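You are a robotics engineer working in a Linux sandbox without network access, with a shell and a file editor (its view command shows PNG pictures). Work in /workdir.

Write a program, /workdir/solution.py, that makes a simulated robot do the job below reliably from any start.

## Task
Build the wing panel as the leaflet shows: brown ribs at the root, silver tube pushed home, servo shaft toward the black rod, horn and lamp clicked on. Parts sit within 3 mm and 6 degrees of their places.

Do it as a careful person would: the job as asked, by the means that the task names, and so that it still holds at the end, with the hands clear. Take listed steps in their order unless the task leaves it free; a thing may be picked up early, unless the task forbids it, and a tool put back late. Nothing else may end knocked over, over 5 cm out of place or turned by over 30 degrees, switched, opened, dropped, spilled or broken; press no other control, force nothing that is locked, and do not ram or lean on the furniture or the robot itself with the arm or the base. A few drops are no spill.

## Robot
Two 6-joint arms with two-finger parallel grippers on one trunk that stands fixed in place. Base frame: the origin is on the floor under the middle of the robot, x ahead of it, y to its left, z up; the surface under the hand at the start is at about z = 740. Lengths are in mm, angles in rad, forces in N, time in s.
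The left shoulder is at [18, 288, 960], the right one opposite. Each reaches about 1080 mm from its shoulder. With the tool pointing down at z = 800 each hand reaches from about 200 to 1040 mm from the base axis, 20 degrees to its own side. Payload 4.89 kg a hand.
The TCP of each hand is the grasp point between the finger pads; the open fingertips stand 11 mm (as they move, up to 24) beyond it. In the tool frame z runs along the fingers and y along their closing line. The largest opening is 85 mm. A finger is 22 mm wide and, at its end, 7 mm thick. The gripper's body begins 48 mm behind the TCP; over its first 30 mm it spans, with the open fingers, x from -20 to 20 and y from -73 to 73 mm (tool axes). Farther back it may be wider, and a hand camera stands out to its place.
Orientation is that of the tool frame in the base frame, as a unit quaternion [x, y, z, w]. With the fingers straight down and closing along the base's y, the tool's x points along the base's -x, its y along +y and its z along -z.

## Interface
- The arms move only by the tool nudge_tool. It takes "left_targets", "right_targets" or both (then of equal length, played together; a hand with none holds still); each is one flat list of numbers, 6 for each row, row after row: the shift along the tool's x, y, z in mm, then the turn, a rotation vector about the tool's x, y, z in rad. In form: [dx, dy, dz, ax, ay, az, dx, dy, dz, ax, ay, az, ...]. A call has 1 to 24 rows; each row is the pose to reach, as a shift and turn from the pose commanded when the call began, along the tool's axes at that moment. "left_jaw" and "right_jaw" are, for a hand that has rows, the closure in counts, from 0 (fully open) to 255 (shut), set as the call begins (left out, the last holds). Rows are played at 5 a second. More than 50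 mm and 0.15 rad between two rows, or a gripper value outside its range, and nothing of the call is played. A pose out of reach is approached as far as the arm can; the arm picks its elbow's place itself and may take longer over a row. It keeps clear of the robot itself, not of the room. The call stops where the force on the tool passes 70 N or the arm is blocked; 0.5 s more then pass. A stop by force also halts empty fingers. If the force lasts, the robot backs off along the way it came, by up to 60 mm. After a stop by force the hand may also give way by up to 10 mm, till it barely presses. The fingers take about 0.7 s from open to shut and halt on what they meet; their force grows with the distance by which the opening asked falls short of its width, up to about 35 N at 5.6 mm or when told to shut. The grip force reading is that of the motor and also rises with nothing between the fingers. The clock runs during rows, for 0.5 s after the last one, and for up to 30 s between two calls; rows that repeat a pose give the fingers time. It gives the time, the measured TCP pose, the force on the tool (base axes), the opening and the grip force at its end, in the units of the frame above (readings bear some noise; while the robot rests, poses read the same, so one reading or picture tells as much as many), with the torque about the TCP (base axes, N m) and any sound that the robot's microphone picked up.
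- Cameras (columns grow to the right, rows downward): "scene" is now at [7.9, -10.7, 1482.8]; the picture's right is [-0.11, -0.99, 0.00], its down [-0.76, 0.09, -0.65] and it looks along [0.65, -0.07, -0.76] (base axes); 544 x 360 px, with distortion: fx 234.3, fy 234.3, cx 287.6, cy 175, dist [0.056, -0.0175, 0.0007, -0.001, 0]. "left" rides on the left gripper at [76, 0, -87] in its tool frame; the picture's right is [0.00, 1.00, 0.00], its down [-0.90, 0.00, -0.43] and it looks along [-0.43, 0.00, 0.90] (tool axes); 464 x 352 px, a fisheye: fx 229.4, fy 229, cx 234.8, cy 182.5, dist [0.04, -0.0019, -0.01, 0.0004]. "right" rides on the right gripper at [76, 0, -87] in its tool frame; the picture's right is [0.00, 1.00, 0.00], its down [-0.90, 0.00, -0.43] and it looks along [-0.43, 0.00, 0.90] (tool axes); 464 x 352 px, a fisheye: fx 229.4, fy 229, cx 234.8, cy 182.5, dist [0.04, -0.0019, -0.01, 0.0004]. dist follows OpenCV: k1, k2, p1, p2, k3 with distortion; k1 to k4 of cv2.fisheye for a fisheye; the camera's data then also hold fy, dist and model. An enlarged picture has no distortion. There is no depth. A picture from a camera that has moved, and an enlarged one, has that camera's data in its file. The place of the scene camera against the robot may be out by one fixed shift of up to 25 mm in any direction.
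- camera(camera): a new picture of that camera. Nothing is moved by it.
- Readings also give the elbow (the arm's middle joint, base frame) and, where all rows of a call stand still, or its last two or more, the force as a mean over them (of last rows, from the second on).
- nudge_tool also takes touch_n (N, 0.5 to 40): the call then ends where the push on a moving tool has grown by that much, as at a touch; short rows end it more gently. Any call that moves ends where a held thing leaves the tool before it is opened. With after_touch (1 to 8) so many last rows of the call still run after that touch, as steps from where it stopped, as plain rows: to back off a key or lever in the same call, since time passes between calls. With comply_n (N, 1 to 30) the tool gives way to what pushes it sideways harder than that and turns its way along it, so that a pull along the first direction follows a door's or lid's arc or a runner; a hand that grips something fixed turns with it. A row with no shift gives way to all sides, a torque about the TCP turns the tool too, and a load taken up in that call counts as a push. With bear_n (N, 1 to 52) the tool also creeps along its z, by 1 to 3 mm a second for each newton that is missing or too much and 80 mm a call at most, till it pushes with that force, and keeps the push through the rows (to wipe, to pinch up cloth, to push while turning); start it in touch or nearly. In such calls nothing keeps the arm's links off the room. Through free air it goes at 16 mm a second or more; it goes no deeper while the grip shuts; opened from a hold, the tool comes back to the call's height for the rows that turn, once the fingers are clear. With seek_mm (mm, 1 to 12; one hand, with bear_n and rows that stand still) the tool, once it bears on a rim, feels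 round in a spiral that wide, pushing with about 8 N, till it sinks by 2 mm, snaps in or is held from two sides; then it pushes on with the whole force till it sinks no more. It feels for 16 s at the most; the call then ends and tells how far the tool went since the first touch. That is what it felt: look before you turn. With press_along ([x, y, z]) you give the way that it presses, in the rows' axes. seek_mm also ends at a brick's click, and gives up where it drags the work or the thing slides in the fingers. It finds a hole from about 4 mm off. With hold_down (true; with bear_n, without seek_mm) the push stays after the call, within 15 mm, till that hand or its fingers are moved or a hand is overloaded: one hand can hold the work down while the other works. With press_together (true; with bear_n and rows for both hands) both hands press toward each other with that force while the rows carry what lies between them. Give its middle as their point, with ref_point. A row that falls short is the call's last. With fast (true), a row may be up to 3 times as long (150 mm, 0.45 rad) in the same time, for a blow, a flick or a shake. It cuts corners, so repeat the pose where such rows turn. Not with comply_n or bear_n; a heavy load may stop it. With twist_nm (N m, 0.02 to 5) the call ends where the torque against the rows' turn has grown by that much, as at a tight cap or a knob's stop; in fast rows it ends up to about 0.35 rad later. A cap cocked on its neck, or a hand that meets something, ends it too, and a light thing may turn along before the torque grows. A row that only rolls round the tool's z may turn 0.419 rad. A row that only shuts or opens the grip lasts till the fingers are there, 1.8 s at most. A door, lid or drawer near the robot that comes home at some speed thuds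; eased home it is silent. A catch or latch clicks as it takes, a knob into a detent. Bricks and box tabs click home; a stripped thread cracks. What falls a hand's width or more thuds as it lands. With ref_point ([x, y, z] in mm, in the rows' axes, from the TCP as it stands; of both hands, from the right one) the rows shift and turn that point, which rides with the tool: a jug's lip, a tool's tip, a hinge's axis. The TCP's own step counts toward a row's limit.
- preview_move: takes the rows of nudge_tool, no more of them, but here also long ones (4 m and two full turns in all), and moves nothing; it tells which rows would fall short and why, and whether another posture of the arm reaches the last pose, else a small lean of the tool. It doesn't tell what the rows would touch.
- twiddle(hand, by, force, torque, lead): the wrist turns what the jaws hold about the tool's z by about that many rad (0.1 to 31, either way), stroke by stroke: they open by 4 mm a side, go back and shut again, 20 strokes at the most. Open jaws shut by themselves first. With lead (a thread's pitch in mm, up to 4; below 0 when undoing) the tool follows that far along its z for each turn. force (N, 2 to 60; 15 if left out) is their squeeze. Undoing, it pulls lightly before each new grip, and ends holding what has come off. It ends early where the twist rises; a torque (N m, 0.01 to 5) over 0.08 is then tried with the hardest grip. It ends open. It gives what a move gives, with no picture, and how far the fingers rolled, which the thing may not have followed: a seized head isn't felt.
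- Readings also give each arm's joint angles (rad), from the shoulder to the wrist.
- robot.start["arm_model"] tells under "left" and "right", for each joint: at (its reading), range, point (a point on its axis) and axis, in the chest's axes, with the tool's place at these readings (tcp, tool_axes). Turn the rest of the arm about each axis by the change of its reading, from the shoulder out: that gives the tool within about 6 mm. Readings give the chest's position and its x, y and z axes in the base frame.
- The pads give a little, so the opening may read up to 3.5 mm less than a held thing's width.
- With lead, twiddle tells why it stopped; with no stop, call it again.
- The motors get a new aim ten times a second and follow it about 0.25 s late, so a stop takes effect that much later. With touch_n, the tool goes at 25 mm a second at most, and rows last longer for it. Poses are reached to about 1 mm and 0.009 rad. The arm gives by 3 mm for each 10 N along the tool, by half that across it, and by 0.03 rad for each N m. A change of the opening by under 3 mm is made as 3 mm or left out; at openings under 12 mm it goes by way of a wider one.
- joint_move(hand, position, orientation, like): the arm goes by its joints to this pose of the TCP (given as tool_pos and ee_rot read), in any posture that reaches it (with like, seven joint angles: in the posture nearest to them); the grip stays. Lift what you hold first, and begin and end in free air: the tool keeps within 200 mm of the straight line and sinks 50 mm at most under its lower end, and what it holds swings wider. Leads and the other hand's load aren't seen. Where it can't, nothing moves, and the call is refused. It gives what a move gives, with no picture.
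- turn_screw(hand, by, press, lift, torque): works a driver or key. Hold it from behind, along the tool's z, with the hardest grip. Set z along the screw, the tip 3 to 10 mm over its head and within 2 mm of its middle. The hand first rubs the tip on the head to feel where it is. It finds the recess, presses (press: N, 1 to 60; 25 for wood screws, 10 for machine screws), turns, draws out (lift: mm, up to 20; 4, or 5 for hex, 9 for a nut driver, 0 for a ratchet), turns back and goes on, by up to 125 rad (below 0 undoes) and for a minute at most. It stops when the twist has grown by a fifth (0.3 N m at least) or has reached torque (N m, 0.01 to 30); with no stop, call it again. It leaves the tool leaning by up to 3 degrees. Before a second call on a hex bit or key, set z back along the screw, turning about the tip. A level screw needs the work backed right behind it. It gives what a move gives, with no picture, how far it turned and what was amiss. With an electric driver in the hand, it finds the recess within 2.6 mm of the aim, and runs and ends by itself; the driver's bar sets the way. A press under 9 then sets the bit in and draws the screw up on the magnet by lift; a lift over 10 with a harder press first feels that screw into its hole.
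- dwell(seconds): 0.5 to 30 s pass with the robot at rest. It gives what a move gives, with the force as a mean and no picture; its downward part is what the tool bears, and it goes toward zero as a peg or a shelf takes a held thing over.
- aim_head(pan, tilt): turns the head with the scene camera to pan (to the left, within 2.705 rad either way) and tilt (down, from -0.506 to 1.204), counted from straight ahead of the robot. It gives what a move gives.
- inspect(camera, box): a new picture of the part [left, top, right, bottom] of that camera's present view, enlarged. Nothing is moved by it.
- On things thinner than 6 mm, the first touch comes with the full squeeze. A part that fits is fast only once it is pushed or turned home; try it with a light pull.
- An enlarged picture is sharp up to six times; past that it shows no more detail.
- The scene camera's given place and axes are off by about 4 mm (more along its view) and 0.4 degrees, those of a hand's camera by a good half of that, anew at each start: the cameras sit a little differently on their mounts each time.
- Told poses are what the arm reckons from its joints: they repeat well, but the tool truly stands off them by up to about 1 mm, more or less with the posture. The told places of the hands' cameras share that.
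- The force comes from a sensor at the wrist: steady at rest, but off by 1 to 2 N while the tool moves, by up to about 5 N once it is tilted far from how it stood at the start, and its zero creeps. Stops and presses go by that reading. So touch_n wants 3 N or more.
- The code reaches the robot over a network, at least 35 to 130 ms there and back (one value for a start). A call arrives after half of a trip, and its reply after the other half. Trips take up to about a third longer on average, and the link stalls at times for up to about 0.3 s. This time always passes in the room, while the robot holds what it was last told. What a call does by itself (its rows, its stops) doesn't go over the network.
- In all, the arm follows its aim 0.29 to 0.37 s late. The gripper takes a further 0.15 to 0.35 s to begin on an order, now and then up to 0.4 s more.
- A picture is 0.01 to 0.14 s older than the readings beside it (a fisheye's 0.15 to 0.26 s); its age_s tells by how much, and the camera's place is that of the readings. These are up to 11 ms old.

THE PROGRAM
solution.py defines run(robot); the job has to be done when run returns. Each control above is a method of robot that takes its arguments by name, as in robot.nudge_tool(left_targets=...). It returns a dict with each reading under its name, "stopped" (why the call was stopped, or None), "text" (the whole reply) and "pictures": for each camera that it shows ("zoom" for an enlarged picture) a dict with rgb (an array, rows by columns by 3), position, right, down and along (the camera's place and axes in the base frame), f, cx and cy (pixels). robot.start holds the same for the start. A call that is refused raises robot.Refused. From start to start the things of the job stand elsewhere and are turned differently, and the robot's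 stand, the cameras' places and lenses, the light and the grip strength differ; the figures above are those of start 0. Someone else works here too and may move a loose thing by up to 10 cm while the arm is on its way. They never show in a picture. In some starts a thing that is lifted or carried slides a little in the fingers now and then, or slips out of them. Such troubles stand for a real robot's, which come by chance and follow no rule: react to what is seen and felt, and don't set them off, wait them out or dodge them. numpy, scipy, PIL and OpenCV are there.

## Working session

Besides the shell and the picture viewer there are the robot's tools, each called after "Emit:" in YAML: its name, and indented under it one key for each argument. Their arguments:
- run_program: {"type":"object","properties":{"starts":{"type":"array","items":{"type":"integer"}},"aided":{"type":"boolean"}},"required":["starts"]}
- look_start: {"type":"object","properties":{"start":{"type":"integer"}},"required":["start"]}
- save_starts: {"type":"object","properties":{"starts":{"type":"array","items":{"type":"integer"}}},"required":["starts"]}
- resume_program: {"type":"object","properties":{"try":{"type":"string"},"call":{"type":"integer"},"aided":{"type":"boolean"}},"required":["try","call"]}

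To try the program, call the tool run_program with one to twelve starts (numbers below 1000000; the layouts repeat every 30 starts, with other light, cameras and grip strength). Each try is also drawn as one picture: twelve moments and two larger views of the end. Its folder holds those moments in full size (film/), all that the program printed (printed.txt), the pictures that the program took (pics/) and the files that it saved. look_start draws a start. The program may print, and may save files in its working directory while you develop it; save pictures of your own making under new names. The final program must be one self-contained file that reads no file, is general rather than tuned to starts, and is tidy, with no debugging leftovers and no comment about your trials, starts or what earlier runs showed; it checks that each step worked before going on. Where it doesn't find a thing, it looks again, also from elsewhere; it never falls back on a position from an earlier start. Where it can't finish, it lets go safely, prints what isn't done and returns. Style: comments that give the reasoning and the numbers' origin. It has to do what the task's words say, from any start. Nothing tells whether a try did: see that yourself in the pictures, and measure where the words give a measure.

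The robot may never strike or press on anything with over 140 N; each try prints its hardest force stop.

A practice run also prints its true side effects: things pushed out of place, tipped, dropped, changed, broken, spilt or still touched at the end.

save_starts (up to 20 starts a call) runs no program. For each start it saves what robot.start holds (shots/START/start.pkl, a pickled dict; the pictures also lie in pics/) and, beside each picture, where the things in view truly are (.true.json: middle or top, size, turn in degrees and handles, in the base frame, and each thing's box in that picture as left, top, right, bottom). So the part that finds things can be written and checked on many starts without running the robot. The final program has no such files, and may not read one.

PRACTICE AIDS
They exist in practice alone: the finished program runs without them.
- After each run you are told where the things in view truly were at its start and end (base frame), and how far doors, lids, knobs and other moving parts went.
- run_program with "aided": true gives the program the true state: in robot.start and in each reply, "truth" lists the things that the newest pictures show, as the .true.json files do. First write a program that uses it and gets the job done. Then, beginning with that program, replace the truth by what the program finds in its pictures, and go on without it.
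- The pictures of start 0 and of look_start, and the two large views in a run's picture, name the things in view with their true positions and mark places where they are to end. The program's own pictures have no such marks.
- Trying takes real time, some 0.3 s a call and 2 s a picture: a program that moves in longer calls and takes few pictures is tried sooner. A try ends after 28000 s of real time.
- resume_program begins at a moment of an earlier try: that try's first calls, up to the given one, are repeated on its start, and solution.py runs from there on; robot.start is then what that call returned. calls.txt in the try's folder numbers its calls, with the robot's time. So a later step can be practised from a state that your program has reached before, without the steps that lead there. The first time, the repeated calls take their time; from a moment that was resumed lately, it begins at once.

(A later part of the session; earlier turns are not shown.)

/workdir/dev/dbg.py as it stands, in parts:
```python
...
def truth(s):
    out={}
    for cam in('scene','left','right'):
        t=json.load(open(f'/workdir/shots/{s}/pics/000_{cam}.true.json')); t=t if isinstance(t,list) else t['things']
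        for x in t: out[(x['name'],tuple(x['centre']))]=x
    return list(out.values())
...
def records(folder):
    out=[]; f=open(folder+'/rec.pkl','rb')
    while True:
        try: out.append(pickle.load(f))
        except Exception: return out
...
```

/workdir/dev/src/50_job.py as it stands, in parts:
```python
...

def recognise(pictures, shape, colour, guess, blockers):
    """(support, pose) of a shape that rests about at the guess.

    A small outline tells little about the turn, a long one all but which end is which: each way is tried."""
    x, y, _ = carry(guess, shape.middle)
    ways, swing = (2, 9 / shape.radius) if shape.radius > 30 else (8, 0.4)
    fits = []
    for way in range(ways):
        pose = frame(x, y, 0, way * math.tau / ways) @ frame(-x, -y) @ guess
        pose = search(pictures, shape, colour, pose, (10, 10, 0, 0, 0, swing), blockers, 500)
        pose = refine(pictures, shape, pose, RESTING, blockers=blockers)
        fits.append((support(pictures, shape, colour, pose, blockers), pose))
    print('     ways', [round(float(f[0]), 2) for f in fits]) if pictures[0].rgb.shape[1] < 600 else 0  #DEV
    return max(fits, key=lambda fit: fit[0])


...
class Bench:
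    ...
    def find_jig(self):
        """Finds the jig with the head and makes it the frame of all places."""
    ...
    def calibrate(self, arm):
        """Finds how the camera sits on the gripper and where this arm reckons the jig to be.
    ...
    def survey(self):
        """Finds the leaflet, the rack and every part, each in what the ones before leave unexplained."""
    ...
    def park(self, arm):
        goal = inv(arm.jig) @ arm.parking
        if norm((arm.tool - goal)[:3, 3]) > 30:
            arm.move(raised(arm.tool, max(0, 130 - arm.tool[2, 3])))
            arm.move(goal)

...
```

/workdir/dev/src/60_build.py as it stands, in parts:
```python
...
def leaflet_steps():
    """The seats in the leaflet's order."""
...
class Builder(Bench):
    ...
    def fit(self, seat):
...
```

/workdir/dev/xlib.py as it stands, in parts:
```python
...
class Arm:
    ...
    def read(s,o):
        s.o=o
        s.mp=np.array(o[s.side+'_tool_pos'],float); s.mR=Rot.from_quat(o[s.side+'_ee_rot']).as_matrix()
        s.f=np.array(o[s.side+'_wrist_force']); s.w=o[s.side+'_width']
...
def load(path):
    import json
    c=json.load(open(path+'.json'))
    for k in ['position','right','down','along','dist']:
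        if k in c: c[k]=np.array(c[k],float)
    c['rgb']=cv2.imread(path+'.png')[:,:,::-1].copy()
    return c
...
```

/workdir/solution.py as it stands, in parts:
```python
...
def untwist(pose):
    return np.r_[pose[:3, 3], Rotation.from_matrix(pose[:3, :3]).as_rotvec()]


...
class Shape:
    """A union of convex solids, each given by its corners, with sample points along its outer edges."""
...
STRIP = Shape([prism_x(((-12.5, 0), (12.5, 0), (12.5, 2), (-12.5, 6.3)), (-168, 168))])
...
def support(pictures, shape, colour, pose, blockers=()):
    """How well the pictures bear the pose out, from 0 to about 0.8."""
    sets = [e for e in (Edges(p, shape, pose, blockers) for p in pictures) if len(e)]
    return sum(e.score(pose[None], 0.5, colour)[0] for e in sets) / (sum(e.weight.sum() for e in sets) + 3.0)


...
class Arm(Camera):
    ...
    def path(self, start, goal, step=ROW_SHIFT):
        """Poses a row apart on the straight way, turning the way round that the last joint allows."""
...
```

```bash
cd /workdir && cat dev/src/60_build.py; cat dev/dbg.py
```

```text
# ---------------------------------------------------------------------------------------------- building

@dataclass
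class Seat:
    """A place of the wing and the kind of part that belongs there."""
    name: str
    kind: Kind
    pose: np.ndarray        # in the frame of the base
    entry: float            # mm from the first touch to home
    base: 'Seat' = None     # the seat of the part that it goes on; None for the jig
    clicks: bool = False
    part: Thing = None

    @property
    def target(self):
        return (self.base.part.pose if self.base else np.eye(4)) @ self.pose


def leaflet_steps():
    """The seats in the leaflet's order."""
    spanwise = math.pi / 2
    tip = Seat('wing tip', WING_TIP, frame(25, TIP_SLOT, BED), 9.4)
    mount = Seat('servo mount', SERVO_MOUNT, frame(30, -215, 45.6), 12.4)
    servo = Seat('servo', AILERON_SERVO, frame(z=-8.3), 20.7, mount)
    return [Seat('lower spar', SPRUCE_SPAR, frame(0, -164, BED, spanwise), 7.3),
            *(Seat(f'rib {number}', BROWN_RIB if number <= 3 else BALSA_RIB, frame(25, y, BED), 9.4)
              for number, y in enumerate(SLOTS, 1)),
            tip,
            Seat('front top spar', SPRUCE_SPAR, frame(0, -163.6, 52, spanwise), 6),
            Seat('rear top spar', SPRUCE_SPAR, frame(60, -163.6, 44.3, spanwise), 7),
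            Seat('trailing edge', EDGE_STRIP, frame(122.6, -157, BED, -spanwise), 7),
            Seat('black rod', CARBON_ROD, frame(-46, -163.6, 45.2, spanwise), 7.5),
            Seat('silver tube', SILVER_TUBE, frame(22, -40.5, 40, spanwise), 135),
            mount, servo,
            Seat('lamp', RED_LAMP, frame(-0.8, 2, 28.1), 6.1, tip, True),
            Seat('horn', SERVO_HORN, frame(SHAFT, 0, 29.6), 4.8, servo, True)]


TOP_SPARS = Shape([box((-5, 5), (-339, 11), (52, 58)), box((55, 65), (-339, 11), (44.3, 50.3))])
PLAY = 10.0     # mm by which the fingers open wider than a part


def tool_on_part(x, z, yaw, lean):
    """The tool's pose on a part, with the fingertips' middle at (x, 0, z) and their lower corner kept as high."""
    return frame(x, 0, z + 9 * abs(math.sin(lean)), yaw) @ DOWN @ turn(y=lean) @ frame(z=-FINGERTIP)


class Builder(Bench):
    def plan(self, part, target, arms=None):
        """How to take the part so that one arm can also put it on the target.

        Gives the arm, the tool's pose on the part, and the part's pose and target, turned to suit if it is
        symmetric; or None."""
        kind = part.kind
        fingers = gripper(round(kind.width + PLAY))
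        turns = [frame(yaw=k * math.tau / kind.turns) for k in range(kind.turns)]
        arms = arms or (self.arms if part.pose[1, 3] > -330 else self.arms[::-1])

        def best_turn(arm, pose, grip):
            options = []
            for tool, turned in ((pose @ t @ grip, pose @ t) for t in turns):
                if arm.reaches(tool) and arm.reaches(raised(tool, 45)):
                    room = min(self.room(fingers, raised(tool, height), part, enough=3.0) for height in (0, 12))
                    options.append((room - 0.1 * abs(arm.roll(tool)), room, turned))
            return max(options, key=lambda option: option[0], default=(-FREE, -FREE, None))

        plans = []
        for lean, arm, (rank, (x, z)), yaw in product((0, -0.2, 0.2, -0.4, 0.4), arms, enumerate(kind.grips),
                                                      (0, math.pi)):
            cost = 4 * abs(lean) + 0.5 * arms.index(arm) + 0.3 * rank
            if plans and max(plan[0] for plan in plans) > 3 - cost:
                continue
            grip = tool_on_part(x, z, yaw, lean)
            take, put = best_turn(arm, part.pose, grip), best_turn(arm, target, grip)
            if min(take[1], put[1]) > 0.4:
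                plans.append((min(take[0], put[0]) - cost, arm, grip, take[2], put[2]))
        return max(plans, key=lambda plan: plan[0])[1:] if plans else None

    def sight(self, arm, part, grip):
        """Looks at the part from just above it, and tells whether it is there. Of a long part, an end is seen first."""
        kind, pictures, blockers = part.kind, [], self.blockers(part)
        shifts = [0.0]
        if part.shape in (SPAR, STRIP, ROD, TUBE):
            shifts.insert(0, math.copysign(part.shape.high[0] - 35, grip[0, 0]) - grip[0, 3])
        for shift in shifts:
            self.travel(arm, arm.pulled_in(raised(part.pose @ frame(shift) @ grip, 60)), kind.width + PLAY)
            pictures.append(arm.look(around(part.shape, part.pose, 20)))
        _, pose = recognise(pictures, part.shape, kind.colour, part.pose, blockers)
        seen = min(support([picture], part.shape, kind.colour, pose, blockers) for picture in pictures)
        print('   sight', untwist(inv(part.pose) @ pose) * DEG, round(seen, 2))  #DEV
        show('sight', pictures, [(part.shape, pose, blockers)])  #DEV
        part.pose = pose if seen > SEEN else None
        return part.pose is not None

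    def pick(self, part, target):
        """Takes the part; gives the arm that holds it and the target, turned to suit."""
        plan = self.plan(part, target)
        if plan is None:
            raise Trouble(f'no arm can take the {part.kind.name} to its place')
        arm, grip, part.pose, _ = plan
        if not self.sight(arm, part, grip):
            raise Trouble(f'the {part.kind.name} is not where it was')
        plan = self.plan(part, target, (arm,))
        if plan is None:
            raise Trouble(f'no arm can take the {part.kind.name} to its place')
        arm, grip, part.pose, target = plan
        tool = part.pose @ grip
        print('   plan', arm.name, untwist(grip @ frame(z=FINGERTIP))[:3], 'lean', np.degrees(np.arccos(-grip[2, 2])).round(), 'roll', round(arm.roll(tool), 2), round(arm.roll(target @ grip), 2))  #DEV
        self.travel(arm, raised(tool, part.shape.high[2] - grip[2, 3] + FINGERTIP + 14), part.kind.width + PLAY, 5)
        arm.settle(raised(tool, arm.tool[2, 3] - tool[2, 3]), 20)
        if arm.feel(tool, 5, 4) and arm.tool[2, 3] - tool[2, 3] > 1.5:
            arm.move(raised(arm.tool, 40))
            raise Trouble(f'the fingers met something on their way to the {part.kind.name}')
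        miss = untwist(inv(tool) @ arm.tool)
        arm.set_fingers(0)
        print('   closed', arm.width, 'miss', miss * DEG, 'force', arm.reading('wrist_force'))  #DEV
        if not -3.5 < arm.width - part.kind.width < 1.5 or arm.width < 1.5:
            arm.set_fingers(part.kind.width + PLAY)
            arm.move(raised(arm.tool, 40))
            raise Trouble(f'the fingers did not close on the {part.kind.name}')
        # The fingers centre and align the part; only along their faces does it keep the offset that it had.
        arm.held, arm.grip = part, grip @ twist(miss * (1, 0, 1, 0, 1, 0))
        arm.move(raised(arm.tool, 25))
        return arm, target

    def measure(self, arm, seat):
        """Sees how the held part sits in the fingers and where its seat is, both in the same pictures."""
        part, shape, colour = arm.held, arm.held.shape, arm.held.kind.colour
        part.pose = arm.tool @ inv(arm.grip)
        near = carry(arm.tool, box((-15, 110), (-60, 60), (20, 50)))
        pictures = [arm.look(near)]
        if shape.radius < 50:
            pictures.append(arm.look(np.vstack([around(shape, pose, 10) for pose in (part.pose, seat.target)])))
        self.anchor(arm, pictures)
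        if shape.radius > 50:
            pictures.append(self.head.look(around(shape, part.pose, 20)))
            pictures[-1].blockers.append(arm.body)
            self.anchor(self.head, pictures[-1:])
        else:
            pictures = pictures[1:]
        blockers = self.blockers(part)
        slide = (7, 1, 5, 0, min(0.25, 9 / shape.radius), 0.01)
        pose = search(pictures, shape, colour, part.pose, slide, blockers)
        pose = refine(pictures, shape, pose, (3, 0.5, 0.5, 0.01, 0.03, 0.03), part.pose, blockers)
        seen = support(pictures, shape, colour, pose, blockers)
        print('   held', untwist(inv(part.pose) @ pose) * DEG, round(seen, 2), [round(support([p], shape, colour, pose, blockers), 2) for p in pictures], 'jig', untwist(arm.jig) * DEG)  #DEV
        show('held', pictures, [(shape, pose, blockers), (JIG, np.eye(4), self.blockers(self.jig))])  #DEV
        if seen < 0.2:
            raise Trouble(f'the {part.kind.name} is not seen in the fingers')
        part.pose, arm.grip = pose, inv(pose) @ arm.tool
        if seat.base:
            base = seat.base.part
            before = base.pose  #DEV
            base.pose = refine(pictures, base.shape, base.pose, (1, 1, 0.2, 0.01, 0.01, 0.03), None,
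                               self.blockers(base))
            print('   base', untwist(inv(before) @ base.pose) * DEG)  #DEV
            show('base', pictures, [(base.shape, base.pose, self.blockers(base))])  #DEV
        elif seat.kind is SERVO_MOUNT:
            spars = [thing for thing in self.things if thing.kind is SPRUCE_SPAR]
            shift = refine(pictures, TOP_SPARS, np.eye(4), (1, 1e-3, 1e-3, 1e-5, 1e-5, 1e-5), None,
                           self.blockers(*spars))
            print('   spars', untwist(shift))  #DEV
            seat.pose = frame(30 + shift[0, 3] - seat.pose[0, 3]) @ seat.pose

    def put(self, arm, seat, turned):
        """Lowers the held part into its seat and lets go."""
        part = arm.held
        way = frame(0, 1, 0)[:3, 3] if seat.kind is SILVER_TUBE else UP
        lever = min(part.shape.radius, 100)

        def tool_at(distance):
            return frame(*way * distance) @ seat.target @ turned @ arm.grip

        hover = seat.entry + (22 if seat.kind is SILVER_TUBE else 7)
        self.travel(arm, tool_at(hover + 6), room=8)
        for attempt in range(4):
            for _ in range(3):
                before = tool_at(hover)
                arm.settle(before, lever)
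                self.measure(arm, seat)
                change = untwist(inv(before) @ tool_at(hover))
                if norm(change[:3]) + lever * norm(change[3:]) < 1.5:
                    break
            arm.settle(tool_at(seat.entry + 3), lever)
            print('   at entry', untwist(inv(seat.target @ turned) @ arm.tool @ inv(arm.grip)) * DEG, arm.reading('wrist_force'))  #DEV
            met = False
            for distance in (*np.arange(seat.entry - 35, 5, -45), -2):
                met = arm.feel(tool_at(distance), 5, 3 if seat.entry > 50 else 1.5)
                print('   feel', met, untwist(inv(seat.target @ turned) @ arm.tool @ inv(arm.grip)) * DEG, arm.reading('wrist_force'))  #DEV
                if met:
                    break
            if seat.clicks:
                for force in (12, 20, 28):
                    arm.feel(tool_at(-12), force, 1.5)
                    print('   press', force, untwist(inv(seat.target @ turned) @ arm.tool @ inv(arm.grip)) * DEG, arm.reading('wrist_force'), arm.link.reply['text'][-300:] if 'click' in arm.link.reply['text'] else '')  #DEV
                    if 'click' in arm.link.reply['text']:
                        break
            short = (arm.tool - tool_at(0))[:3, 3] @ way
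            if short < 1.5:
                break
            arm.move(frame(*way * (hover - short)) @ arm.tool)
        else:
            raise Trouble(f'the {seat.name} does not go home')
        part.pose, arm.held = seat.target, None
        arm.set_fingers(part.kind.width + PLAY)
        arm.move(raised(arm.tool, 50))

    def inspect(self, arm, seat):
        """Looks at a part that was put in its seat; gives how far it is off, in mm and rad."""
        part = seat.part
        shape, colour, blockers = part.shape, part.kind.colour, self.blockers(part)
        pictures = [arm.look(carry(arm.tool, box((-30, 110), (-60, 60), (70, 100))))]
        if shape.radius < 50:
            pictures.append(arm.look(around(shape, part.pose, 10)))
        self.anchor(arm, pictures)
        if shape.radius > 50:
            pictures.append(self.head.look(around(shape, part.pose, 20)))
            pictures[-1].blockers.append(arm.body)
            self.anchor(self.head, pictures[-1:])
        pose = search(pictures, shape, colour, part.pose, (4, 3, 3, 0.03, 4 / shape.radius, 4 / shape.radius), blockers)
        pose = refine(pictures, shape, pose, (3, 3, 1, 0.03, 0.03, 0.1), part.pose, blockers)
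        seen = support(pictures, shape, colour, pose, blockers)
        print('   placed', untwist(inv(seat.target) @ pose) * DEG, round(seen, 2))  #DEV
        show('placed', pictures, [(shape, pose, blockers)])  #DEV
        part.pose = pose

    def fit(self, seat):
        loose = [thing for thing in self.things if thing.kind is seat.kind and not thing.placed]
        part = min(loose, key=lambda thing: norm((thing.pose - seat.target)[:3, 3]))
        for stop in (*self.stopover(part, seat), seat):
            arm, target = self.pick(part, stop.target)
            self.put(arm, stop, inv(stop.target) @ target)
        seat.part, part.placed = part, True
        self.inspect(arm, seat)

    def stopover(self, part, seat):
        """Nothing if one arm reaches both part and seat; else a free place where one arm leaves it for the other."""
        if self.plan(part, seat.target):
            return []
        if part.shape is RIB:
            places = [frame(25, y, BED) for y in SLOTS[3:]]
        else:
            places = [frame(x, y, 0, yaw) for x in (-120, -180) for y in range(-450, 150, 50) for yaw in (0, 1.57)]
        start = part.pose
        for place in places:
            if self.room(part.shape, raised(place, 3), part) > 0 and self.plan(part, place):
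                part.pose = place
                onward = self.plan(part, seat.target)
                part.pose = start
                if onward:
                    return [Seat(f'stopover of the {seat.name}', part.kind, place, 9.4 if part.shape is RIB else 2)]
        raise Trouble(f'the {part.kind.name} is out of reach')


def run(robot):
    builder = Builder(robot)
    builder.find_jig()
    builder.survey()
    for thing in builder.things:  #DEV
        print(thing.kind.name if thing.kind else '-', None if thing.pose is None else (untwist(thing.pose) * DEG)[[0, 1, 5]].round(), end='; ')  #DEV
    for arm in builder.arms:
        builder.park(builder.left if arm is builder.right else builder.right)
        builder.calibrate(arm)
    for seat in leaflet_steps():
        print(seat.name, 'call', builder.link.robot.n, 't', builder.link.reply['clock'])  #DEV
        builder.fit(seat)
    for arm in builder.arms:
        builder.park(arm)
import json,sys,glob,cv2,numpy as np
np.set_printoptions(precision=2,suppress=True,linewidth=170)
def lib(upto=99):
    src=''.join(open(f).read() for f in sorted(glob.glob('/workdir/dev/src/[0-9]*.py')) if int(f.split('/')[-1][:2])<=upto)
    open('/tmp/sol_lib.py','w').write(src); sys.path.insert(0,'/tmp')
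    import sol_lib; return sol_lib
def loadpic(path):
    c=json.load(open(path+'.json')); c['rgb']=cv2.imread(path+'.png')[:,:,::-1].copy(); return c
def tile(ims,cols,out='/tmp/m.png'):
    h=max(i.shape[0] for i in ims); w=max(i.shape[1] for i in ims); rows=(len(ims)+cols-1)//cols
    M=np.zeros((rows*h,cols*w,3),np.uint8)
    for k,i in enumerate(ims): M[k//cols*h:k//cols*h+i.shape[0],k%cols*w:k%cols*w+i.shape[1]]=i
    cv2.imwrite(out,M)
def truth(s):
    out={}
    for cam in('scene','left','right'):
        t=json.load(open(f'/workdir/shots/{s}/pics/000_{cam}.true.json')); t=t if isinstance(t,list) else t['things']
        for x in t: out[(x['name'],tuple(x['centre']))]=x
    return list(out.values())
def told(S,d):
    T=np.eye(4); T[:3,:3]=S.Rotation.from_matrix(np.c_[d['right'],d['down'],d['along']]).as_matrix(); T[:3,3]=d['position']; return T
def pic(S,path):
    d=loadpic(path); m=S.mat_colour(d['rgb']); return S.Picture(d['rgb'],d['f'],(d['cx'],d['cy']),S.frame(z=-740)@told(S,d),S.MAT if m is None else m)
def draw(S,p,shape,T,im=None,col=(255,0,255),sc=1,blockers=()):
    if im is None: im=cv2.resize(p.rgb[:,:,::-1].copy(),None,fx=sc,fy=sc,interpolation=cv2.INTER_CUBIC)
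    e=S.Edges(p,shape,T,blockers,5000)
    if len(e):
        for u,v in p.pixels(e.points,T): cv2.circle(im,(int(((u+.5)*sc-.5)*8),int(((v+.5)*sc-.5)*8)),5,col,-1,cv2.LINE_AA,3)
    return im
import pickle
def records(folder):
    out=[]; f=open(folder+'/rec.pkl','rb')
    while True:
        try: out.append(pickle.load(f))
        except Exception: return out
def unpack(r,folder,n):
    r=dict(r); r['pictures']={k:{**v,'rgb':cv2.imread(f'{folder}/pics/{n+1 if n else 0:03d}_{k}.png')[:,:,::-1].copy()} for k,v in r['pictures'].items()}; return r
class End(BaseException): pass
class Replay:
    replay=True
    class Refused(Exception): pass
    def __init__(s,folder,upto=None):
        s.recs=records(folder); s.folder=folder; s.start=unpack(s.recs[0][2],folder,0); s.n=0; s.upto=upto
    def __getattr__(s,name):
        def f(**k):
            s.n+=1
            if s.n>=len(s.recs) or (s.upto and s.n>s.upto): raise End('end of record')
            if s.recs[s.n][0]!=name: raise End(f'diverged at {s.n}: {name} vs {s.recs[s.n][0]}')
            return unpack(s.recs[s.n][2],s.folder,s.n)
        return f
NAMES={'spruce spar':('SPAR',0),'plywood rib':('RIB',90),'balsa rib':('RIB',90),'white wing tip':('TIP',90),'carbon rod':('ROD',0),'aluminium joiner tube':('TUBE',0),'trailing edge strip':('STRIP',0),'servo mount':('MOUNT',90),'aileron servo':('SERVO',0)}
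def truepose(S,t):
    "pose of the part's model in the base frame (upright parts only)"
    sh,off=NAMES[t['name']]; sh=getattr(S,sh)
    return sh,S.frame(*t['centre'],np.radians(t['yaw']+off))@S.frame(*-sh.middle)
def silhouette(S,p,sh,T):
    m=np.zeros(p.rgb.shape[:2],np.uint8)
    for so in sh.solids: cv2.fillConvexPoly(m,cv2.convexHull((p.pixels(so,T).clip(-3000,3000)*16).astype(np.int32)),1,cv2.LINE_8,4)
    return m
def pano(S,folder,name='pano'):
    d=pickle.load(open(f'{folder}/{name}.pkl','rb')); rgb=cv2.imdecode(d['png'],1); return S.Picture(rgb,d['focal'],d['centre'],d['pose'],S.mat_colour(rgb))
def ortho(S,p,T,xr,yr,z,k=2):
    X,Y=np.meshgrid(np.arange(*xr,1/k),np.arange(*yr,1/k)); im=S.sample(p.rgb,p.pixels(np.dstack([X,Y,X*0+z]),T))[:,:,::-1].copy()
    for x in range(int(np.ceil(xr[0]/10))*10,xr[1],10):
        for y in range(int(np.ceil(yr[0]/10))*10,yr[1],10): cv2.circle(im,(int((x-xr[0])*k),int((y-yr[0])*k)),2 if x%50==0 and y%50==0 else 0,(0,255,255) if x or y else (255,0,255),-1)
    return im

class Still:
    class Refused(Exception): pass
    def __init__(s,n): s.start=pickle.load(open(f'/workdir/shots/{n}/start.pkl','rb'))
```

```bash
cd /workdir && ls runs | tail -5; ls runs/014_start6 | head -20; cat runs/014_start6/log.txt | head -120; tail -5 runs/014_start6/calls.txt
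```

```text
012_start0
012_start12
013_start0
013_start12
014_start6
calls.txt
film
film.png
log.txt
pics
printed.txt
solution.py
- [0. 0. 0.]; - [ 189. -260.   -9.]; - [  52. -511.   -0.]; balsa rib [  52. -421.   -0.]; brown rib [  52. -451.   -0.]; balsa rib [  52. -481.   -0.]; balsa rib [  52. -511.   -0.]; brown rib [  52. -541.   -0.]; balsa rib [  52. -571.   -0.]; brown rib [  52. -601.   -0.]; spar [-123. -148.  -89.]; spar [-157. -149.   91.]; spar [-191. -149.   91.]; - [-157. -149.  -89.]; trailing edge [ 35. 295.  -5.]; black rod [ 29. 252.  -5.]; silver tube [ 28. 216.  -4.]; - [ 29. 252.  -5.]; wing tip [-105. -516. -122.]; servo mount [ 44. 157. 160.]; lamp [-126. -367.  -40.]; horn [-82. 140.  79.]; servo [-33.  96.  80.]; lower spar call <function Robot.__getattr__.<locals>.call at 0x7fcca9d5f740> t 65.4
     ways [0.62, 0.63]
   sight [   2.11   -0.05   -0.04   -0.26   -0.02 -179.93] 0.56
   plan left [51.5  0.   2. ] lean 0.0 roll -1.11 -1.19
   closed 9.9 miss [ 0.37 -0.12 -0.07  0.39  0.12  0.06] force [-0.1, -0.2, 0.4]
   held [-0.72  0.28  0.52  0.04 -0.43 -0.17] 0.65 [np.float64(0.7), np.float64(0.61)] jig [619.1  264.75 739.31   0.05  -0.07  -0.06]
   held [ 0.05  0.07 -0.07  0.06  0.03 -0.05] 0.65 [np.float64(0.71), np.float64(0.61)] jig [619.08 264.66 739.24   0.05  -0.07  -0.06]
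   at entry [ 0.14 -0.09  9.86  0.03 -0.24  0.24] [-0.4, -0.5, 0.1]
   feel False [ 0.17 -0.26  0.52 -0.05  0.17  0.16] [-1.3, 0.3, 4.3]
   placed [-0.19  0.09  0.3  -0.08  0.04  0.11] 0.65
rib 1 call <function Robot.__getattr__.<locals>.call at 0x7fcca9d5f740> t 112.6
     ways [0.55, 0.5]
   sight [-0.08 -0.02  0.12  0.06 -0.03 -0.02] 0.55
   plan right [ 0.  0. 10.] lean 0.0 roll -0.16 -0.72
   closed 4.1 miss [ 0.06  0.24  0.16  0.07 -0.18 -0.  ] force [-1.0, -0.3, 0.1]
   held [-0.06  0.14  0.08 -0.01 -0.3  -0.04] 0.51 [np.float64(0.53), np.float64(0.48)] jig [617.78 265.17 738.49   0.11   0.06  -0.09]
   at entry [ 0.6  -0.47 12.89  0.11 -0.07 -0.07] [-1.2, 0.6, -0.2]
   feel True [-0.42  0.51  0.29  0.11 -0.18 -0.07] [-0.8, 0.0, 1.5]
   placed [-0.64  0.29  0.36 -0.09  0.04 -0.05] 0.61
rib 2 call <function Robot.__getattr__.<locals>.call at 0x7fccc1903c40> t 153.7
     ways [0.64, 0.51]
   sight [ 0.67 -0.61  0.11  0.01 -0.01  0.08] 0.64
   plan right [ 0.  0. 10.] lean 0.0 roll -0.02 -0.68
   closed 4.1 miss [-0.15 -0.19  0.   -0.1  -0.09 -0.03] force [-0.7, 0.4, -0.2]
   held [ 0.16 -0.08 -0.57  0.01 -1.44 -0.09] 0.48 [np.float64(0.52), np.float64(0.43)] jig [618.03 265.13 738.91   0.11   0.06  -0.09]
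   held [-0.01  0.05 -0.35  0.01  0.2   0.01] 0.49 [np.float64(0.53), np.float64(0.44)] jig [618.13 265.21 738.8    0.11   0.06  -0.09]
   at entry [ 0.62 -0.03 12.42  0.36  0.15  0.01] [-0.3, 0.7, -0.8]
   feel True [-0.    0.07  1.42 -0.1   0.04  0.01] [-0.3, 0.2, 0.4]
   placed [ 0.14  0.23  0.42 -0.11 -0.11  0.02] 0.48
rib 3 call <function Robot.__getattr__.<locals>.call at 0x7fccc1903c40> t 195.3
     ways [0.55, 0.51]
   sight [ 0.41 -0.5   0.15  0.07 -0.03  0.06] 0.55
   plan right [ 0.  0. 10.] lean 0.0 roll 0.08 -0.64
   closed 4.1 miss [ 0.21  0.   -0.42  0.3   0.05 -0.14] force [-0.5, 0.9, 0.3]
   held [-0.34  0.02  0.42  0.02  0.69 -0.08] 0.45 [np.float64(0.49), np.float64(0.4)] jig [618.12 265.06 739.14   0.11   0.06  -0.07]
   at entry [-0.05  0.34 12.36  0.03  0.23 -0.01] [-0.5, 0.5, 0.5]
   feel False [ 0.13  0.08 -0.03  0.14  0.11  0.11] [0.0, -1.0, 3.6]
   placed [ 0.31  0.25  0.6   0.05 -0.04  0.07] 0.47
rib 4 call <function Robot.__getattr__.<locals>.call at 0x7fccc1903c40> t 228.3
     ways [0.59, 0.53]
   sight [-0.08 -0.56  0.12  0.09 -0.    0.03] 0.59
   plan right [ 0.  0. 10.] lean 0.0 roll -0.21 -0.59
   closed 4.1 miss [-0.05 -0.02 -0.29  0.2   0.26  0.2 ] force [-0.9, 0.4, 0.8]
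   held [-1.    0.2   0.39  0.06  1.64 -0.1 ] 0.56 [np.float64(0.56), np.float64(0.55)] jig [617.96 265.1  739.15   0.11   0.06  -0.09]
   held [ 0.26  0.    0.17  0.   -0.45  0.05] 0.56 [np.float64(0.56), np.float64(0.54)] jig [618.04 265.16 739.02   0.11   0.06  -0.08]
   at entry [-0.39  0.5  12.22 -0.16 -0.05 -0.32] [0.4, 0.5, -0.2]
   feel True [-0.48  0.11  0.53  0.4   0.3   0.15] [-0.2, 0.1, 0.5]
   placed [-0.17  0.29  0.75  0.17  0.04  0.11] 0.61
rib 5 call <function Robot.__getattr__.<locals>.call at 0x7fccc1903c40> t 264.8
     ways [0.6, 0.54]
   sight [-0.23 -0.84  0.16  0.05 -0.04  0.06] 0.6
   plan right [ 0.  0. 10.] lean 0.0 roll -0.11 -0.54
   closed 4.1 miss [-0.11 -0.02  0.39  0.17  0.06 -0.25] force [-0.3, 0.1, 1.0]
   held [ 0.01 -0.05  0.23  0.04  0.68 -0.03] 0.57 [np.float64(0.57), np.float64(0.56)] jig [618.02 265.02 739.06   0.11   0.06  -0.05]
   at entry [ 0.5  -0.43 12.84  0.5   0.1   0.03] [-0.3, 0.2, 0.1]
   feel True [ 0.28 -0.19 -0.17 -0.07  0.33  0.02] [-1.0, 0.7, 0.9]
   placed [ 0.29 -0.23  0.8  -0.04  0.01  0.03] 0.62
rib 6 call <function Robot.__getattr__.<locals>.call at 0x7fccc1903c40> t 299.0
     ways [0.6, 0.54]
   sight [-0.03 -0.54  0.18  0.03 -0.03  0.05] 0.6
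   plan right [ 0.  0. 10.] lean 0.0 roll -0.07 -0.46
   closed 4.1 miss [ 0.17  0.69 -0.15 -0.08 -0.17 -0.14] force [-0.5, 0.7, -0.2]
   held [-0.05  0.03  0.37  0.02  0.49 -0.06] 0.65 [np.float64(0.58), np.float64(0.71)] jig [618.28 265.16 739.39   0.11   0.06  -0.06]
   at entry [ 0.21  0.88 11.96  0.25  0.14 -0.  ] [-0.5, 0.5, 0.6]
   feel True [-0.41  0.02 -0.14  0.02  0.03 -0.01] [0.1, 0.2, 1.0]
   placed [-0.34  0.01  0.38  0.01  0.15 -0.12] 0.58
rib 7 call <function Robot.__getattr__.<locals>.call at 0x7fccc1903c40> t 333.0
     ways [0.77, 0.55]
   sight [ 0.12 -0.11  0.16  0.02 -0.04  0.1 ] 0.77
   plan right [ 0.  0. 10.] lean 0.0 roll 0.03 -0.41
   closed 4.1 miss [-0.16 -0.12 -0.35 -0.09 -0.05  0.02] force [-0.7, 0.9, 0.9]
   held [ 0.2  -0.29  0.25 -0.03  0.14 -0.07] 0.59 [np.float64(0.56), np.float64(0.61)] jig [618.15 265.   739.28   0.11   0.06  -0.06]
   at entry [-0.17 -0.04 12.42 -0.26  0.13 -0.01] [-0.7, 0.6, 0.2]
   feel True [-0.19  0.11  0.72  0.2   0.01  0.11] [0.0, 0.3, 1.5]
   placed [ 0.    0.11  0.66 -0.33  0.04 -0.02] 0.71
wing tip call <function Robot.__getattr__.<locals>.call at 0x7fccc1903c40> t 366.6
     ways [0.61, 0.41]
   sight [-0.65  0.13  0.03  0.06 -0.02 -0.05] 0.61
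   plan right [0. 0. 8.] lean 0.0 roll -2.21 -0.34
   closed 22.1 miss [ 0.22 -0.08  0.04  0.14  0.    0.26] force [-0.7, 0.6, 0.7]
   held [-0.01  0.05  0.15  0.15  0.06 -0.3 ] 0.45 [np.float64(0.42), np.float64(0.47)] jig [618.19 265.13 739.11   0.11   0.06  -0.07]
   at entry [ 0.35  0.1  12.06 -0.19  0.11 -0.22] [-0.3, 0.5, 0.0]
   feel True [ 0.06 -0.32  0.36 -0.19  0.11  0.23] [-0.9, -0.1, 0.9]
   placed [ 0.02 -0.07 -0.21 -0.2   0.24  0.34] 0.54
front top spar call <function Robot.__getattr__.<locals>.call at 0x7fccc1903c40> t 404.3
     ways [0.58, 0.58]
   sight [-0.26  0.48  0.01  0.    0.01  0.06] 0.51
   plan left [ 6.5  0.  -1.5] lean 0.0 roll -1.18 -1.27
   closed 9.9 miss [-0.34 -0.21 -0.5   0.15  0.05  0.03] force [-0.4, -0.6, 0.1]
   held [-0.09  0.23 -0.36 -0.09  0.07 -0.16] 0.73 [np.float64(0.72), np.float64(0.7)] jig [618.76 265.28 739.25   0.05  -0.07  -0.05]
   at entry [-0.23 -0.45  9.01 -0.18  0.01  0.38] [-0.5, -0.4, 0.1]
   feel True [ 0.14 -0.44  4.07 -0.26  0.58  0.06] [-0.6, -0.2, 0.8]
   held [-0.17 -0.03 -0.2  -0.07  0.81  0.1 ] 0.72 [np.float64(0.72), np.float64(0.69)] jig [618.75 265.08 739.     0.05  -0.07  -0.05]
   held [ 0.28 -0.14  0.1  -0.06 -0.06 -0.06] 0.73 [np.float64(0.71), np.float64(0.7)] jig [618.85 265.14 738.97   0.05  -0.07  -0.02]
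   at entry [-0.21  0.17  8.22 -0.15  0.12 -0.02] [-0.5, -0.3, -0.4]
   feel True [-0.01 -0.02  0.52 -0.15  0.12 -0.02] [-0.3, -0.8, 0.3]
   placed [-0.58 -0.35  0.29 -0.22  0.04  0.09] 0.74
rear top spar call <function Robot.__getattr__.<locals>.call at 0x7fccc1903c40> t 461.0
     ways [0.62, 0.62]
   sight [-2.23  0.27  0.02  0.   -0.    0.02] 0.56
   plan left [ 6.5  0.  -1.5] lean 0.0 roll -1.15 -1.3
   closed 9.9 miss [-0.09  0.19  0.05 -0.    0.19 -0.19] force [-0.5, -0.5, 0.4]
   held [ 1.76  0.01  0.34 -0.1  -0.08 -0.08] 0.65 [np.float64(0.7), np.float64(0.62)] jig [618.8  265.13 739.22   0.05  -0.07  -0.05]
   held [ 0.08  0.08  0.31 -0.1   0.03  0.02] 0.67 [np.float64(0.7), np.float64(0.63)] jig [618.75 265.29 739.2    0.05  -0.07  -0.05]
   at entry [ 0.5   0.26 10.55 -0.05 -0.21 -0.02] [-0.1, -0.1, 0.0]
   feel True [-0.3  -0.65  0.27 -0.13  0.03 -0.1 ] [-0.6, -0.4, 1.2]
   placed [-0.44 -0.42  0.34  0.85  0.06 -0.07] 0.7
trailing edge call <function Robot.__getattr__.<locals>.call at 0x7fccc1903c40> t 501.1
     ways [0.69, 0.69]
   sight [  -0.31   -0.4     0.01   -0.02   -0.15 -179.88] 0.6
   plan left [-44.5   0.   -2. ] lean 0.0 roll -0.5 1.76
   closed 25.2 miss [ 0.1  -0.36  0.13 -0.1   0.3  -0.18] force [-0.8, -0.6, -0.1]
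   held [ 2.11 -0.    0.87 -0.05 -0.42 -0.27] 0.51 [np.float64(0.72), np.float64(0.43)] jig [618.56 265.61 739.06   0.05  -0.07  -0.08]
   held [-0.28  0.02  0.94 -0.34  0.33 -0.03] 0.51 [np.float64(0.73), np.float64(0.43)] jig [618.55 265.64 739.17   0.05  -0.07  -0.08]
   held [ 0.02 -0.22  0.37 -0.31 -0.03  0.04] 0.5 [np.float64(0.74), np.float64(0.43)] jig [618.41 265.75 739.06   0.05  -0.07  -0.05]
   at entry [ 0.3   0.71 10.52 -0.21  0.22  0.2 ] [-0.1, -0.1, -0.6]
   feel True [ 0.62 -0.54  2.29  0.44 -0.1   0.11] [0.7, 0.0, 1.5]
   held [ 0.32  0.16 -0.08 -0.29  0.13  0.06] 0.51 [np.float64(0.73), np.float64(0.43)] jig [618.5  265.4  738.98   0.05  -0.07  -0.08]
   at entry [-0.47 -0.31  9.89  0.15  0.03  0.28] [-0.2, -0.4, -0.4]
   feel True [-0.67  0.31  2.18  0.15  0.03  0.2 ] [-0.1, -0.3, 1.2]
484 578.4 s nudge_tool
485 579.5 s nudge_tool
486 580.6 s nudge_tool
487 583.0 s nudge_tool
488 584.0 s nudge_tool
```

View /workdir/start0/pics/000_scene.png

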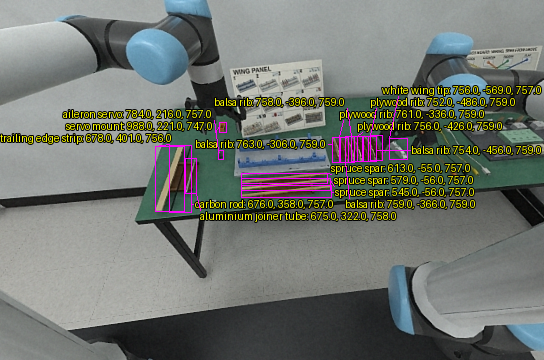

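```bash
cd /workdir && cat > dev/hooks.py <<'EOF'


# ---- development only
import pickle as _pk, io as _io, base64 as _b64, zlib as _zl
np.set_printoptions(precision=2,suppress=True,linewidth=170,legacy='1.25')
def _pack(r):
    r=dict(r); r['pictures']={k:{**v,'rgb':None} for k,v in r.get('pictures',{}).items()}
    r.pop('arm_model',None); r['text']=r.get('text','')[:2500]; return r
class _Rec:
    def __init__(s,robot):
        s._r=robot; s.start=robot.start; s.Refused=robot.Refused; s._f=open('rec.pkl','wb'); s.n=0
        _pk.dump(('start',{},_pack(robot.start)),s._f)
    def __getattr__(s,name):
        def f(**k):
            s.n+=1
            r=getattr(s._r,name)(**k)
            _pk.dump((name,k,_pack(r)),s._f); s._f.flush(); return r
        return f
def _names():
    return {k:v for k,v in globals().items() if isinstance(v,(Shape,Kind)) or (isinstance(v,type) and v.__module__==Shape.__module__)}
def snapshot(builder):
    robot=builder.link.robot
    if getattr(robot,'replay',False) is True: return
    ids={id(v):k for k,v in _names().items()}; ids[id(robot)]='robot'
    class P(_pk.Pickler):
        def persistent_id(s,o): return ids.get(id(o))
    builder.link.reply=_pack(builder.link.reply)
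    for c in (builder.head,*builder.arms): c.data={**c.data,'rgb':None}
    with open(f'state_{robot.n+_OFFSET[0]}.pkl','wb') as f: P(f).dump(builder)
def restore(data,robot):
    names={**_names(),'robot':robot}
    class U(_pk.Unpickler):
        def persistent_load(s,k): return names[k]
    return U(_io.BytesIO(data)).load()
_run=run; _OFFSET=[0]; _STATE=None
def run(robot):
    robot=robot if getattr(robot,'replay',False) is True else _Rec(robot)
    if _STATE:
        builder=restore(_zl.decompress(_b64.b64decode(_STATE)),robot)
        builder.link.reply={**builder.link.reply,**robot.start}
        Builder.prepare=lambda self:None
        Builder.__new__=lambda cls,*a:builder
        Builder.__init__=lambda self,*a:None
    _run(robot)
DEG=np.array([1,1,1,57.3,57.3,57.3]); _shown=[0]; SHOW=[None]
def show(tag,pictures,items):
    _shown[0]+=1
    if SHOW[0]: SHOW[0](_shown[0],tag,pictures,items)
_print=print; _log=[]
def log(*a,**k):
    # the long log goes to a file, so that the reply of a run stays short
    if _log==[]: _log.append(open('log.txt','w'))
    _print(*a,**k,file=_log[0],flush=True)
def print(*a,**k):
    log(*a,**k); _print(*a,**k)
EOF
cat > dev/build.sh <<'EOF'
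#!/bin/bash
# build.sh [final | state-file]
cd /workdir
if [ "$1" = final ]; then cat dev/src/[0-9]*.py | grep -v '#DEV$' > solution.py; else cat dev/src/[0-9]*.py dev/hooks.py > solution.py
  if [ -n "$1" ]; then python -c "
import sys,zlib,base64,re
f=sys.argv[1]; print('_STATE=%r; _OFFSET[0]=%s'%(base64.b64encode(zlib.compress(open(f,'rb').read())).decode(),re.findall(r'state_(\d+)',f)[0]))" $1 >> solution.py; fi
fi
python -c "import ast;ast.parse(open('/workdir/solution.py').read())"
EOF
sed -i -E '/#DEV$/s/\bprint\(/log(/' dev/src/*.py
python - <<'EOF'
import re
p='/workdir/dev/src/50_job.py'; s=open(p).read()
s=s.replace("""    A small outline tells little about the turn, a long one all but which end is which: each way is tried.\"\"\"""","""    A small outline tells little about the turn, a long one all but which end is which: each way is tried,
    and where they fit about alike, the guess is kept.\"\"\"""")
s=s.replace("""        fits.append((support(pictures, shape, colour, pose, blockers), pose))
    log('     ways', [round(float(f[0]), 2) for f in fits]) if pictures[0].rgb.shape[1] < 600 else 0  #DEV""","""        fits.append((support(pictures, shape, colour, pose, blockers) + loyalty * (way == 0), pose))
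    log('     ways', [round(float(f[0]), 2) for f in fits]) if loyalty or shape is STRIP else 0  #DEV""")
s=s.replace("def recognise(pictures, shape, colour, guess, blockers):","def recognise(pictures, shape, colour, guess, blockers, loyalty=0.0):")
open(p,'w').write(s)
p='/workdir/dev/src/60_build.py'; s=open(p).read()
s=s.replace("recognise(pictures, part.shape, kind.colour, part.pose, blockers)","recognise(pictures, part.shape, kind.colour, part.pose, blockers, 0.04)")
i=s.index("def run(robot):")
s=s[:i].rstrip()+'''

    def prepare(self):
        self.seats = leaflet_steps()
        self.find_jig()
        self.survey()
        for thing in self.things:  #DEV
            log(thing.kind.name if thing.kind else '-', None if thing.pose is None else (untwist(thing.pose) * DEG)[[0, 1, 5]].round(), end='; ')  #DEV
        for arm in self.arms:
            self.park(self.left if arm is self.right else self.right)
            self.calibrate(arm)

    def build(self):
        for seat in self.seats:
            if seat.part is None:
                log('==', seat.name, 'call', self.link.robot.n, 't', self.link.reply['clock']); snapshot(self)  #DEV
                self.fit(seat)
        for arm in self.arms:
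            self.park(arm)


def run(robot):
    builder = Builder(robot)
    try:
        builder.prepare()
        builder.build()
    except Trouble as trouble:
        print(trouble)
'''
open(p,'w').write(s)
EOF
dev/build.sh; python - <<'EOF'
import sys; sys.path.insert(0,'/workdir/dev')
from dbg import *
for s in range(20):
    T=truth(s); d={}
    for t in T: d.setdefault(t['name'],[]).append(t)
    if 'trailing edge strip' in d and 'carbon rod' in d:
        a=d['trailing edge strip'][0]; b=d['carbon rod'][0]; y=np.radians(a['yaw'])
        print(s,a['yaw'],round(float((np.array(b['centre'])-a['centre'])[:2]@[-np.sin(y),np.cos(y)])),sorted({round(t['yaw']) for t in T if 'rib' in t['name']}),end=' | ')
EOF
```

```text
0 -3.0 -43 [-93] | 1 4.0 -43 [-88] | 2 0.0 -43 [-84] | 3 19.0 -43 [-99] | 4 -5.0 -43 [-103] | 5 4.0 -43 [-66] | 6 -5.0 -43 [-90] | 7 4.0 -44 [-91] | 8 11.0 -44 [-86] | 9 13.0 -43 [-96] | 10 -16.0 -43 [-70] | 11 -11.0 -43 [-115] | 12 10.0 -44 [-86] | 13 6.0 -43 [-106] | 14 12.0 -43 [-78] | 15 7.0 -43 [-51] | 16 14.0 -43 [-89] | 17 -13.0 -43 [-88] | 18 3.0 -44 [-86] | 19 -15.0 -42 [-120] | 
```

Emit:
run_program:
  starts: [6,0]
  aided: true

```text
start 6: the program ran to its end; ended at 192 s after 145 calls; force stops 0; side effects: none; picture: runs/015_start6/film.png
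truly, at the start (base frame, mm): spruce spar middle [427.0, 116.0, 757.0], turned -89.0 degrees; spruce spar middle [461.0, 116.0, 757.0], turned -89.0 degrees; spruce spar middle [495.0, 117.0, 757.0], turned -89.0 degrees; plywood rib middle [670.0, -275.0, 759.0], turned -90.0 degrees; plywood rib middle [670.0, -185.0, 759.0], turned -90.0 degrees; plywood rib middle [670.0, -335.0, 759.0], turned -90.0 degrees; balsa rib middle [670.0, -155.0, 759.0], turned -90.0 degrees; balsa rib middle [670.0, -245.0, 759.0], turned -90.0 degrees; balsa rib middle [670.0, -305.0, 759.0], turned -90.0 degrees; balsa rib middle [670.0, -215.0, 759.0], turned -90.0 degrees; white wing tip middle [513.0, -250.0, 757.0], turned 148.0 degrees; carbon rod middle [649.0, 517.0, 757.0], turned -5.0 degrees; aluminium joiner tube middle [646.0, 481.0, 758.0], turned -5.0 degrees; trailing edge strip middle [653.0, 560.0, 756.0], turned -5.0 degrees; servo mount middle [662.0, 422.0, 747.0], turned 70.0 degrees; aileron servo middle [585.0, 361.0, 757.0], turned 81.0 degrees
truly, at the end (base frame, mm): spruce spar middle [427.0, 116.0, 757.0], turned -89.0 degrees; spruce spar middle [461.0, 116.0, 757.0], turned -89.0 degrees; spruce spar middle [618.0, 101.0, 773.0], turned -90.0 degrees; plywood rib middle [644.0, 220.0, 784.0], turned -90.0 degrees; plywood rib middle [643.0, 265.0, 784.0], turned -90.0 degrees; plywood rib middle [670.0, -334.0, 759.0], turned -90.0 degrees; balsa rib middle [670.0, -154.0, 759.0], turned -90.0 degrees; balsa rib middle [670.0, -244.0, 759.0], turned -90.0 degrees; balsa rib middle [670.0, -304.0, 759.0], turned -90.0 degrees; balsa rib middle [670.0, -214.0, 759.0], turned -90.0 degrees; white wing tip middle [513.0, -250.0, 757.0], turned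 148.0 degrees; carbon rod middle [649.0, 517.0, 757.0], turned -5.0 degrees; aluminium joiner tube middle [646.0, 481.0, 758.0], turned -5.0 degrees; trailing edge strip middle [653.0, 560.0, 756.0], turned -5.0 degrees; servo mount middle [662.0, 422.0, 747.0], turned 70.0 degrees; aileron servo middle [585.0, 361.0, 757.0], turned 81.0 degrees
the brown rib slipped out of the fingers

start 0: the program ran to its end; ended at 368 s after 305 calls; force stops 0; side effects: none; picture: runs/015_start0/film.png
truly, at the start (base frame, mm): spruce spar middle [545.0, -56.0, 757.0], turned -89.0 degrees; spruce spar middle [579.0, -56.0, 757.0], turned -89.0 degrees; spruce spar middle [613.0, -55.0, 757.0], turned -89.0 degrees; plywood rib middle [756.0, -426.0, 759.0], turned -93.0 degrees; plywood rib middle [761.0, -336.0, 759.0], turned -93.0 degrees; plywood rib middle [752.0, -486.0, 759.0], turned -93.0 degrees; balsa rib middle [763.0, -306.0, 759.0], turned -93.0 degrees; balsa rib middle [758.0, -396.0, 759.0], turned -93.0 degrees; balsa rib middle [754.0, -456.0, 759.0], turned -93.0 degrees; balsa rib middle [759.0, -366.0, 759.0], turned -93.0 degrees; white wing tip middle [756.0, -569.0, 757.0], turned -76.0 degrees; carbon rod middle [676.0, 358.0, 757.0], turned -3.0 degrees; aluminium joiner tube middle [675.0, 322.0, 758.0], turned -3.0 degrees; trailing edge strip middle [678.0, 401.0, 756.0], turned -3.0 degrees; servo mount middle [988.0, 221.0, 747.0], turned 86.0 degrees; aileron servo middle [784.0, 216.0, 757.0], turned 16.0 degrees
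truly, at the end (base frame, mm): spruce spar middle [546.0, -56.0, 757.0], turned -89.0 degrees; spruce spar middle [580.0, -56.0, 757.0], turned -89.0 degrees; spruce spar middle [718.0, -49.0, 773.0], turned -90.0 degrees; plywood rib middle [743.0, 70.0, 784.0], turned -90.0 degrees; plywood rib middle [743.0, 115.0, 784.0], turned -90.0 degrees; plywood rib middle [743.0, 25.0, 784.0], turned -90.0 degrees; balsa rib middle [743.0, -19.0, 784.0], turned -90.0 degrees; balsa rib middle [743.0, -135.0, 784.0], turned -90.0 degrees; balsa rib middle [743.0, -175.0, 784.0], turned -90.0 degrees; balsa rib middle [743.0, -65.0, 784.0], turned -90.0 degrees; white wing tip middle [696.0, -567.0, 757.0], turned -76.0 degrees; carbon rod middle [676.0, 358.0, 757.0], turned -3.0 degrees; aluminium joiner tube middle [675.0, 322.0, 758.0], turned -3.0 degrees; trailing edge strip middle [678.0, 401.0, 756.0], turned -3.0 degrees; servo mount middle [988.0, 221.0, 747.0], turned 86.0 degrees; aileron servo middle [784.0, 216.0, 757.0], turned 16.0 degrees
the wing tip is not where it was
```

```bash
cd /workdir && tail -12 runs/015_start6/log.txt; python - <<'EOF'
import sys; sys.path.insert(0,'/workdir/dev')
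from dbg import *
R=records('runs/015_start6')
for n,(name,k,r) in list(enumerate(R))[-9:]:
    print(n,name,{a:(len(b)//6 if isinstance(b,list) else b) for a,b in k.items()},r.get('clock'),r.get('right_tool_pos'),r.get('right_width'),r.get('right_wrist_force'),r.get('stopped'))
print(R[-1][2]['text']); print(R[-1][2].keys())
EOF
```

```text
   plan right [ 0.  0. 10.] lean 0.0 roll -0.02 -0.68
   closed 4.1 miss [ 0.11 -0.3   0.61  0.17 -0.19 -0.28] force [-0.3, 0.4, 0.2]
   held [-0.08 -0.08  0.35  0.02  0.33 -0.19] 0.49 [0.54, 0.43] jig [618.19 264.99 738.91   0.09  -0.02  -0.18]
   at entry [-0.32  0.08 12.52  0.27  0.2  -0.01] [-0.7, 0.5, -0.4]
   feel False [ 0.48 -0.14  0.02 -0.07 -0.15 -0.01] [-1.3, 0.0, 3.5]
   placed [ 0.7   0.07  0.27  0.02 -0.15  0.07] 0.5
== rib 3 call 137 t 179.3
     ways [0.68, 0.51]
   sight [ 1.24  0.93  0.13  0.02 -0.02 -0.03] 0.64
   plan right [ 0.  0. 10.] lean 0.0 roll 0.07 -0.64
   closed 4.1 miss [ 0.23  0.67  0.3  -0.3  -0.09  0.26] force [0.0, 0.6, 0.5]
the brown rib slipped out of the fingers
137 inspect {'camera': 'scene', 'box': 0} None None None None None
138 nudge_tool {'right_targets': 14, 'right_jaw': 213} 183.2 [668.0, -335.7, 836.2] 13.9 [0.1, 0.5, -0.2] None
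139 inspect {'camera': 'right', 'box': 0} None None None None None
140 nudge_tool {'right_targets': 2, 'right_jaw': 213} 184.6 [670.3, -334.9, 808.9] 13.9 [-0.1, 0.5, -0.3] None
141 nudge_tool {'right_targets': 2} 185.7 [669.7, -334.8, 808.6] 13.9 [0.1, 0.9, -0.5] None
142 nudge_tool {'touch_n': 5, 'right_targets': 9} 188.1 [669.6, -334.0, 776.9] 13.9 [-0.3, 0.7, 0.6] None
143 nudge_tool {'right_targets': 1, 'right_jaw': 255} 189.6 [669.6, -334.0, 777.0] 4.1 [-0.2, 0.7, 0.4] None
144 nudge_tool {'right_targets': 1} 190.5 [669.6, -334.0, 777.0] 4.1 [0.0, 0.6, 0.5] None
145 nudge_tool {'right_targets': 2} 191.7 [669.3, -334.0, 802.4] 0.0 [-0.4, 0.1, -0.2] stopped in row 2 (right hand): the held thing left the tool; the commanded pose is now the measured one
clock: 191.7
left_tool_pos: [480.1, 620.2, 1080.4]
left_ee_rot: [-0.149, 0.989, 0.0, 0.002]
left_wrist_force: [-0.1, -0.3, 0.7]
left_moment: [0.03, -0.03, 0.02]
left_width: 20.1
left_gripper_force: 0.1
left_joint angles: [-0.737, -0.101, 0.0, 1.827, 1.73, 1.569, -0.438]
left_elbow: [32.9, 386.1, 1383.0]
right_tool_pos: [669.3, -334.0, 802.4]
right_ee_rot: [0.004, 1.0, 0.002, 0.002]
right_wrist_force: [-0.4, 0.1, -0.2]
right_moment: [-0.01, -0.06, -0.02]
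right_width: 0.0
right_gripper_force: 22.5
right_joint angles: [-0.08, 0.552, 0.0, 1.806, 2.361, 1.566, -0.073]
right_elbow: [283.0, -431.0, 1322.1]
right joints allow a turn about the tool's z of: [3.142, -2.967]
chest position: [-0.0, 0.1, 960.1]
chest axes: [[1.0, 0.0, 0.0], [0.0, 1.0, 0.0], [0.0, 0.0, 1.0]]
head pan, tilt: [0.188, 0.901]
stopped in row 2 (right hand): the held thing left the tool; the commanded pose is now the measured one
dict_keys(['stopped', 'text', 'clock', 'left_tool_pos', 'left_ee_rot', 'left_wrist_force', 'left_moment', 'left_width', 'left_gripper_force', 'left_joint angles', 'left_elbow', 'right_tool_pos', 'right_ee_rot', 'right_wrist_force', 'right_moment', 'right_width', 'right_gripper_force', 'right_joint angles', 'right_elbow', "right joints allow a turn about the tool's z of", 'chest position', 'chest axes', 'head pan, tilt', 'stopped in row 2 (right hand)', 'truth', 'pictures'])
```

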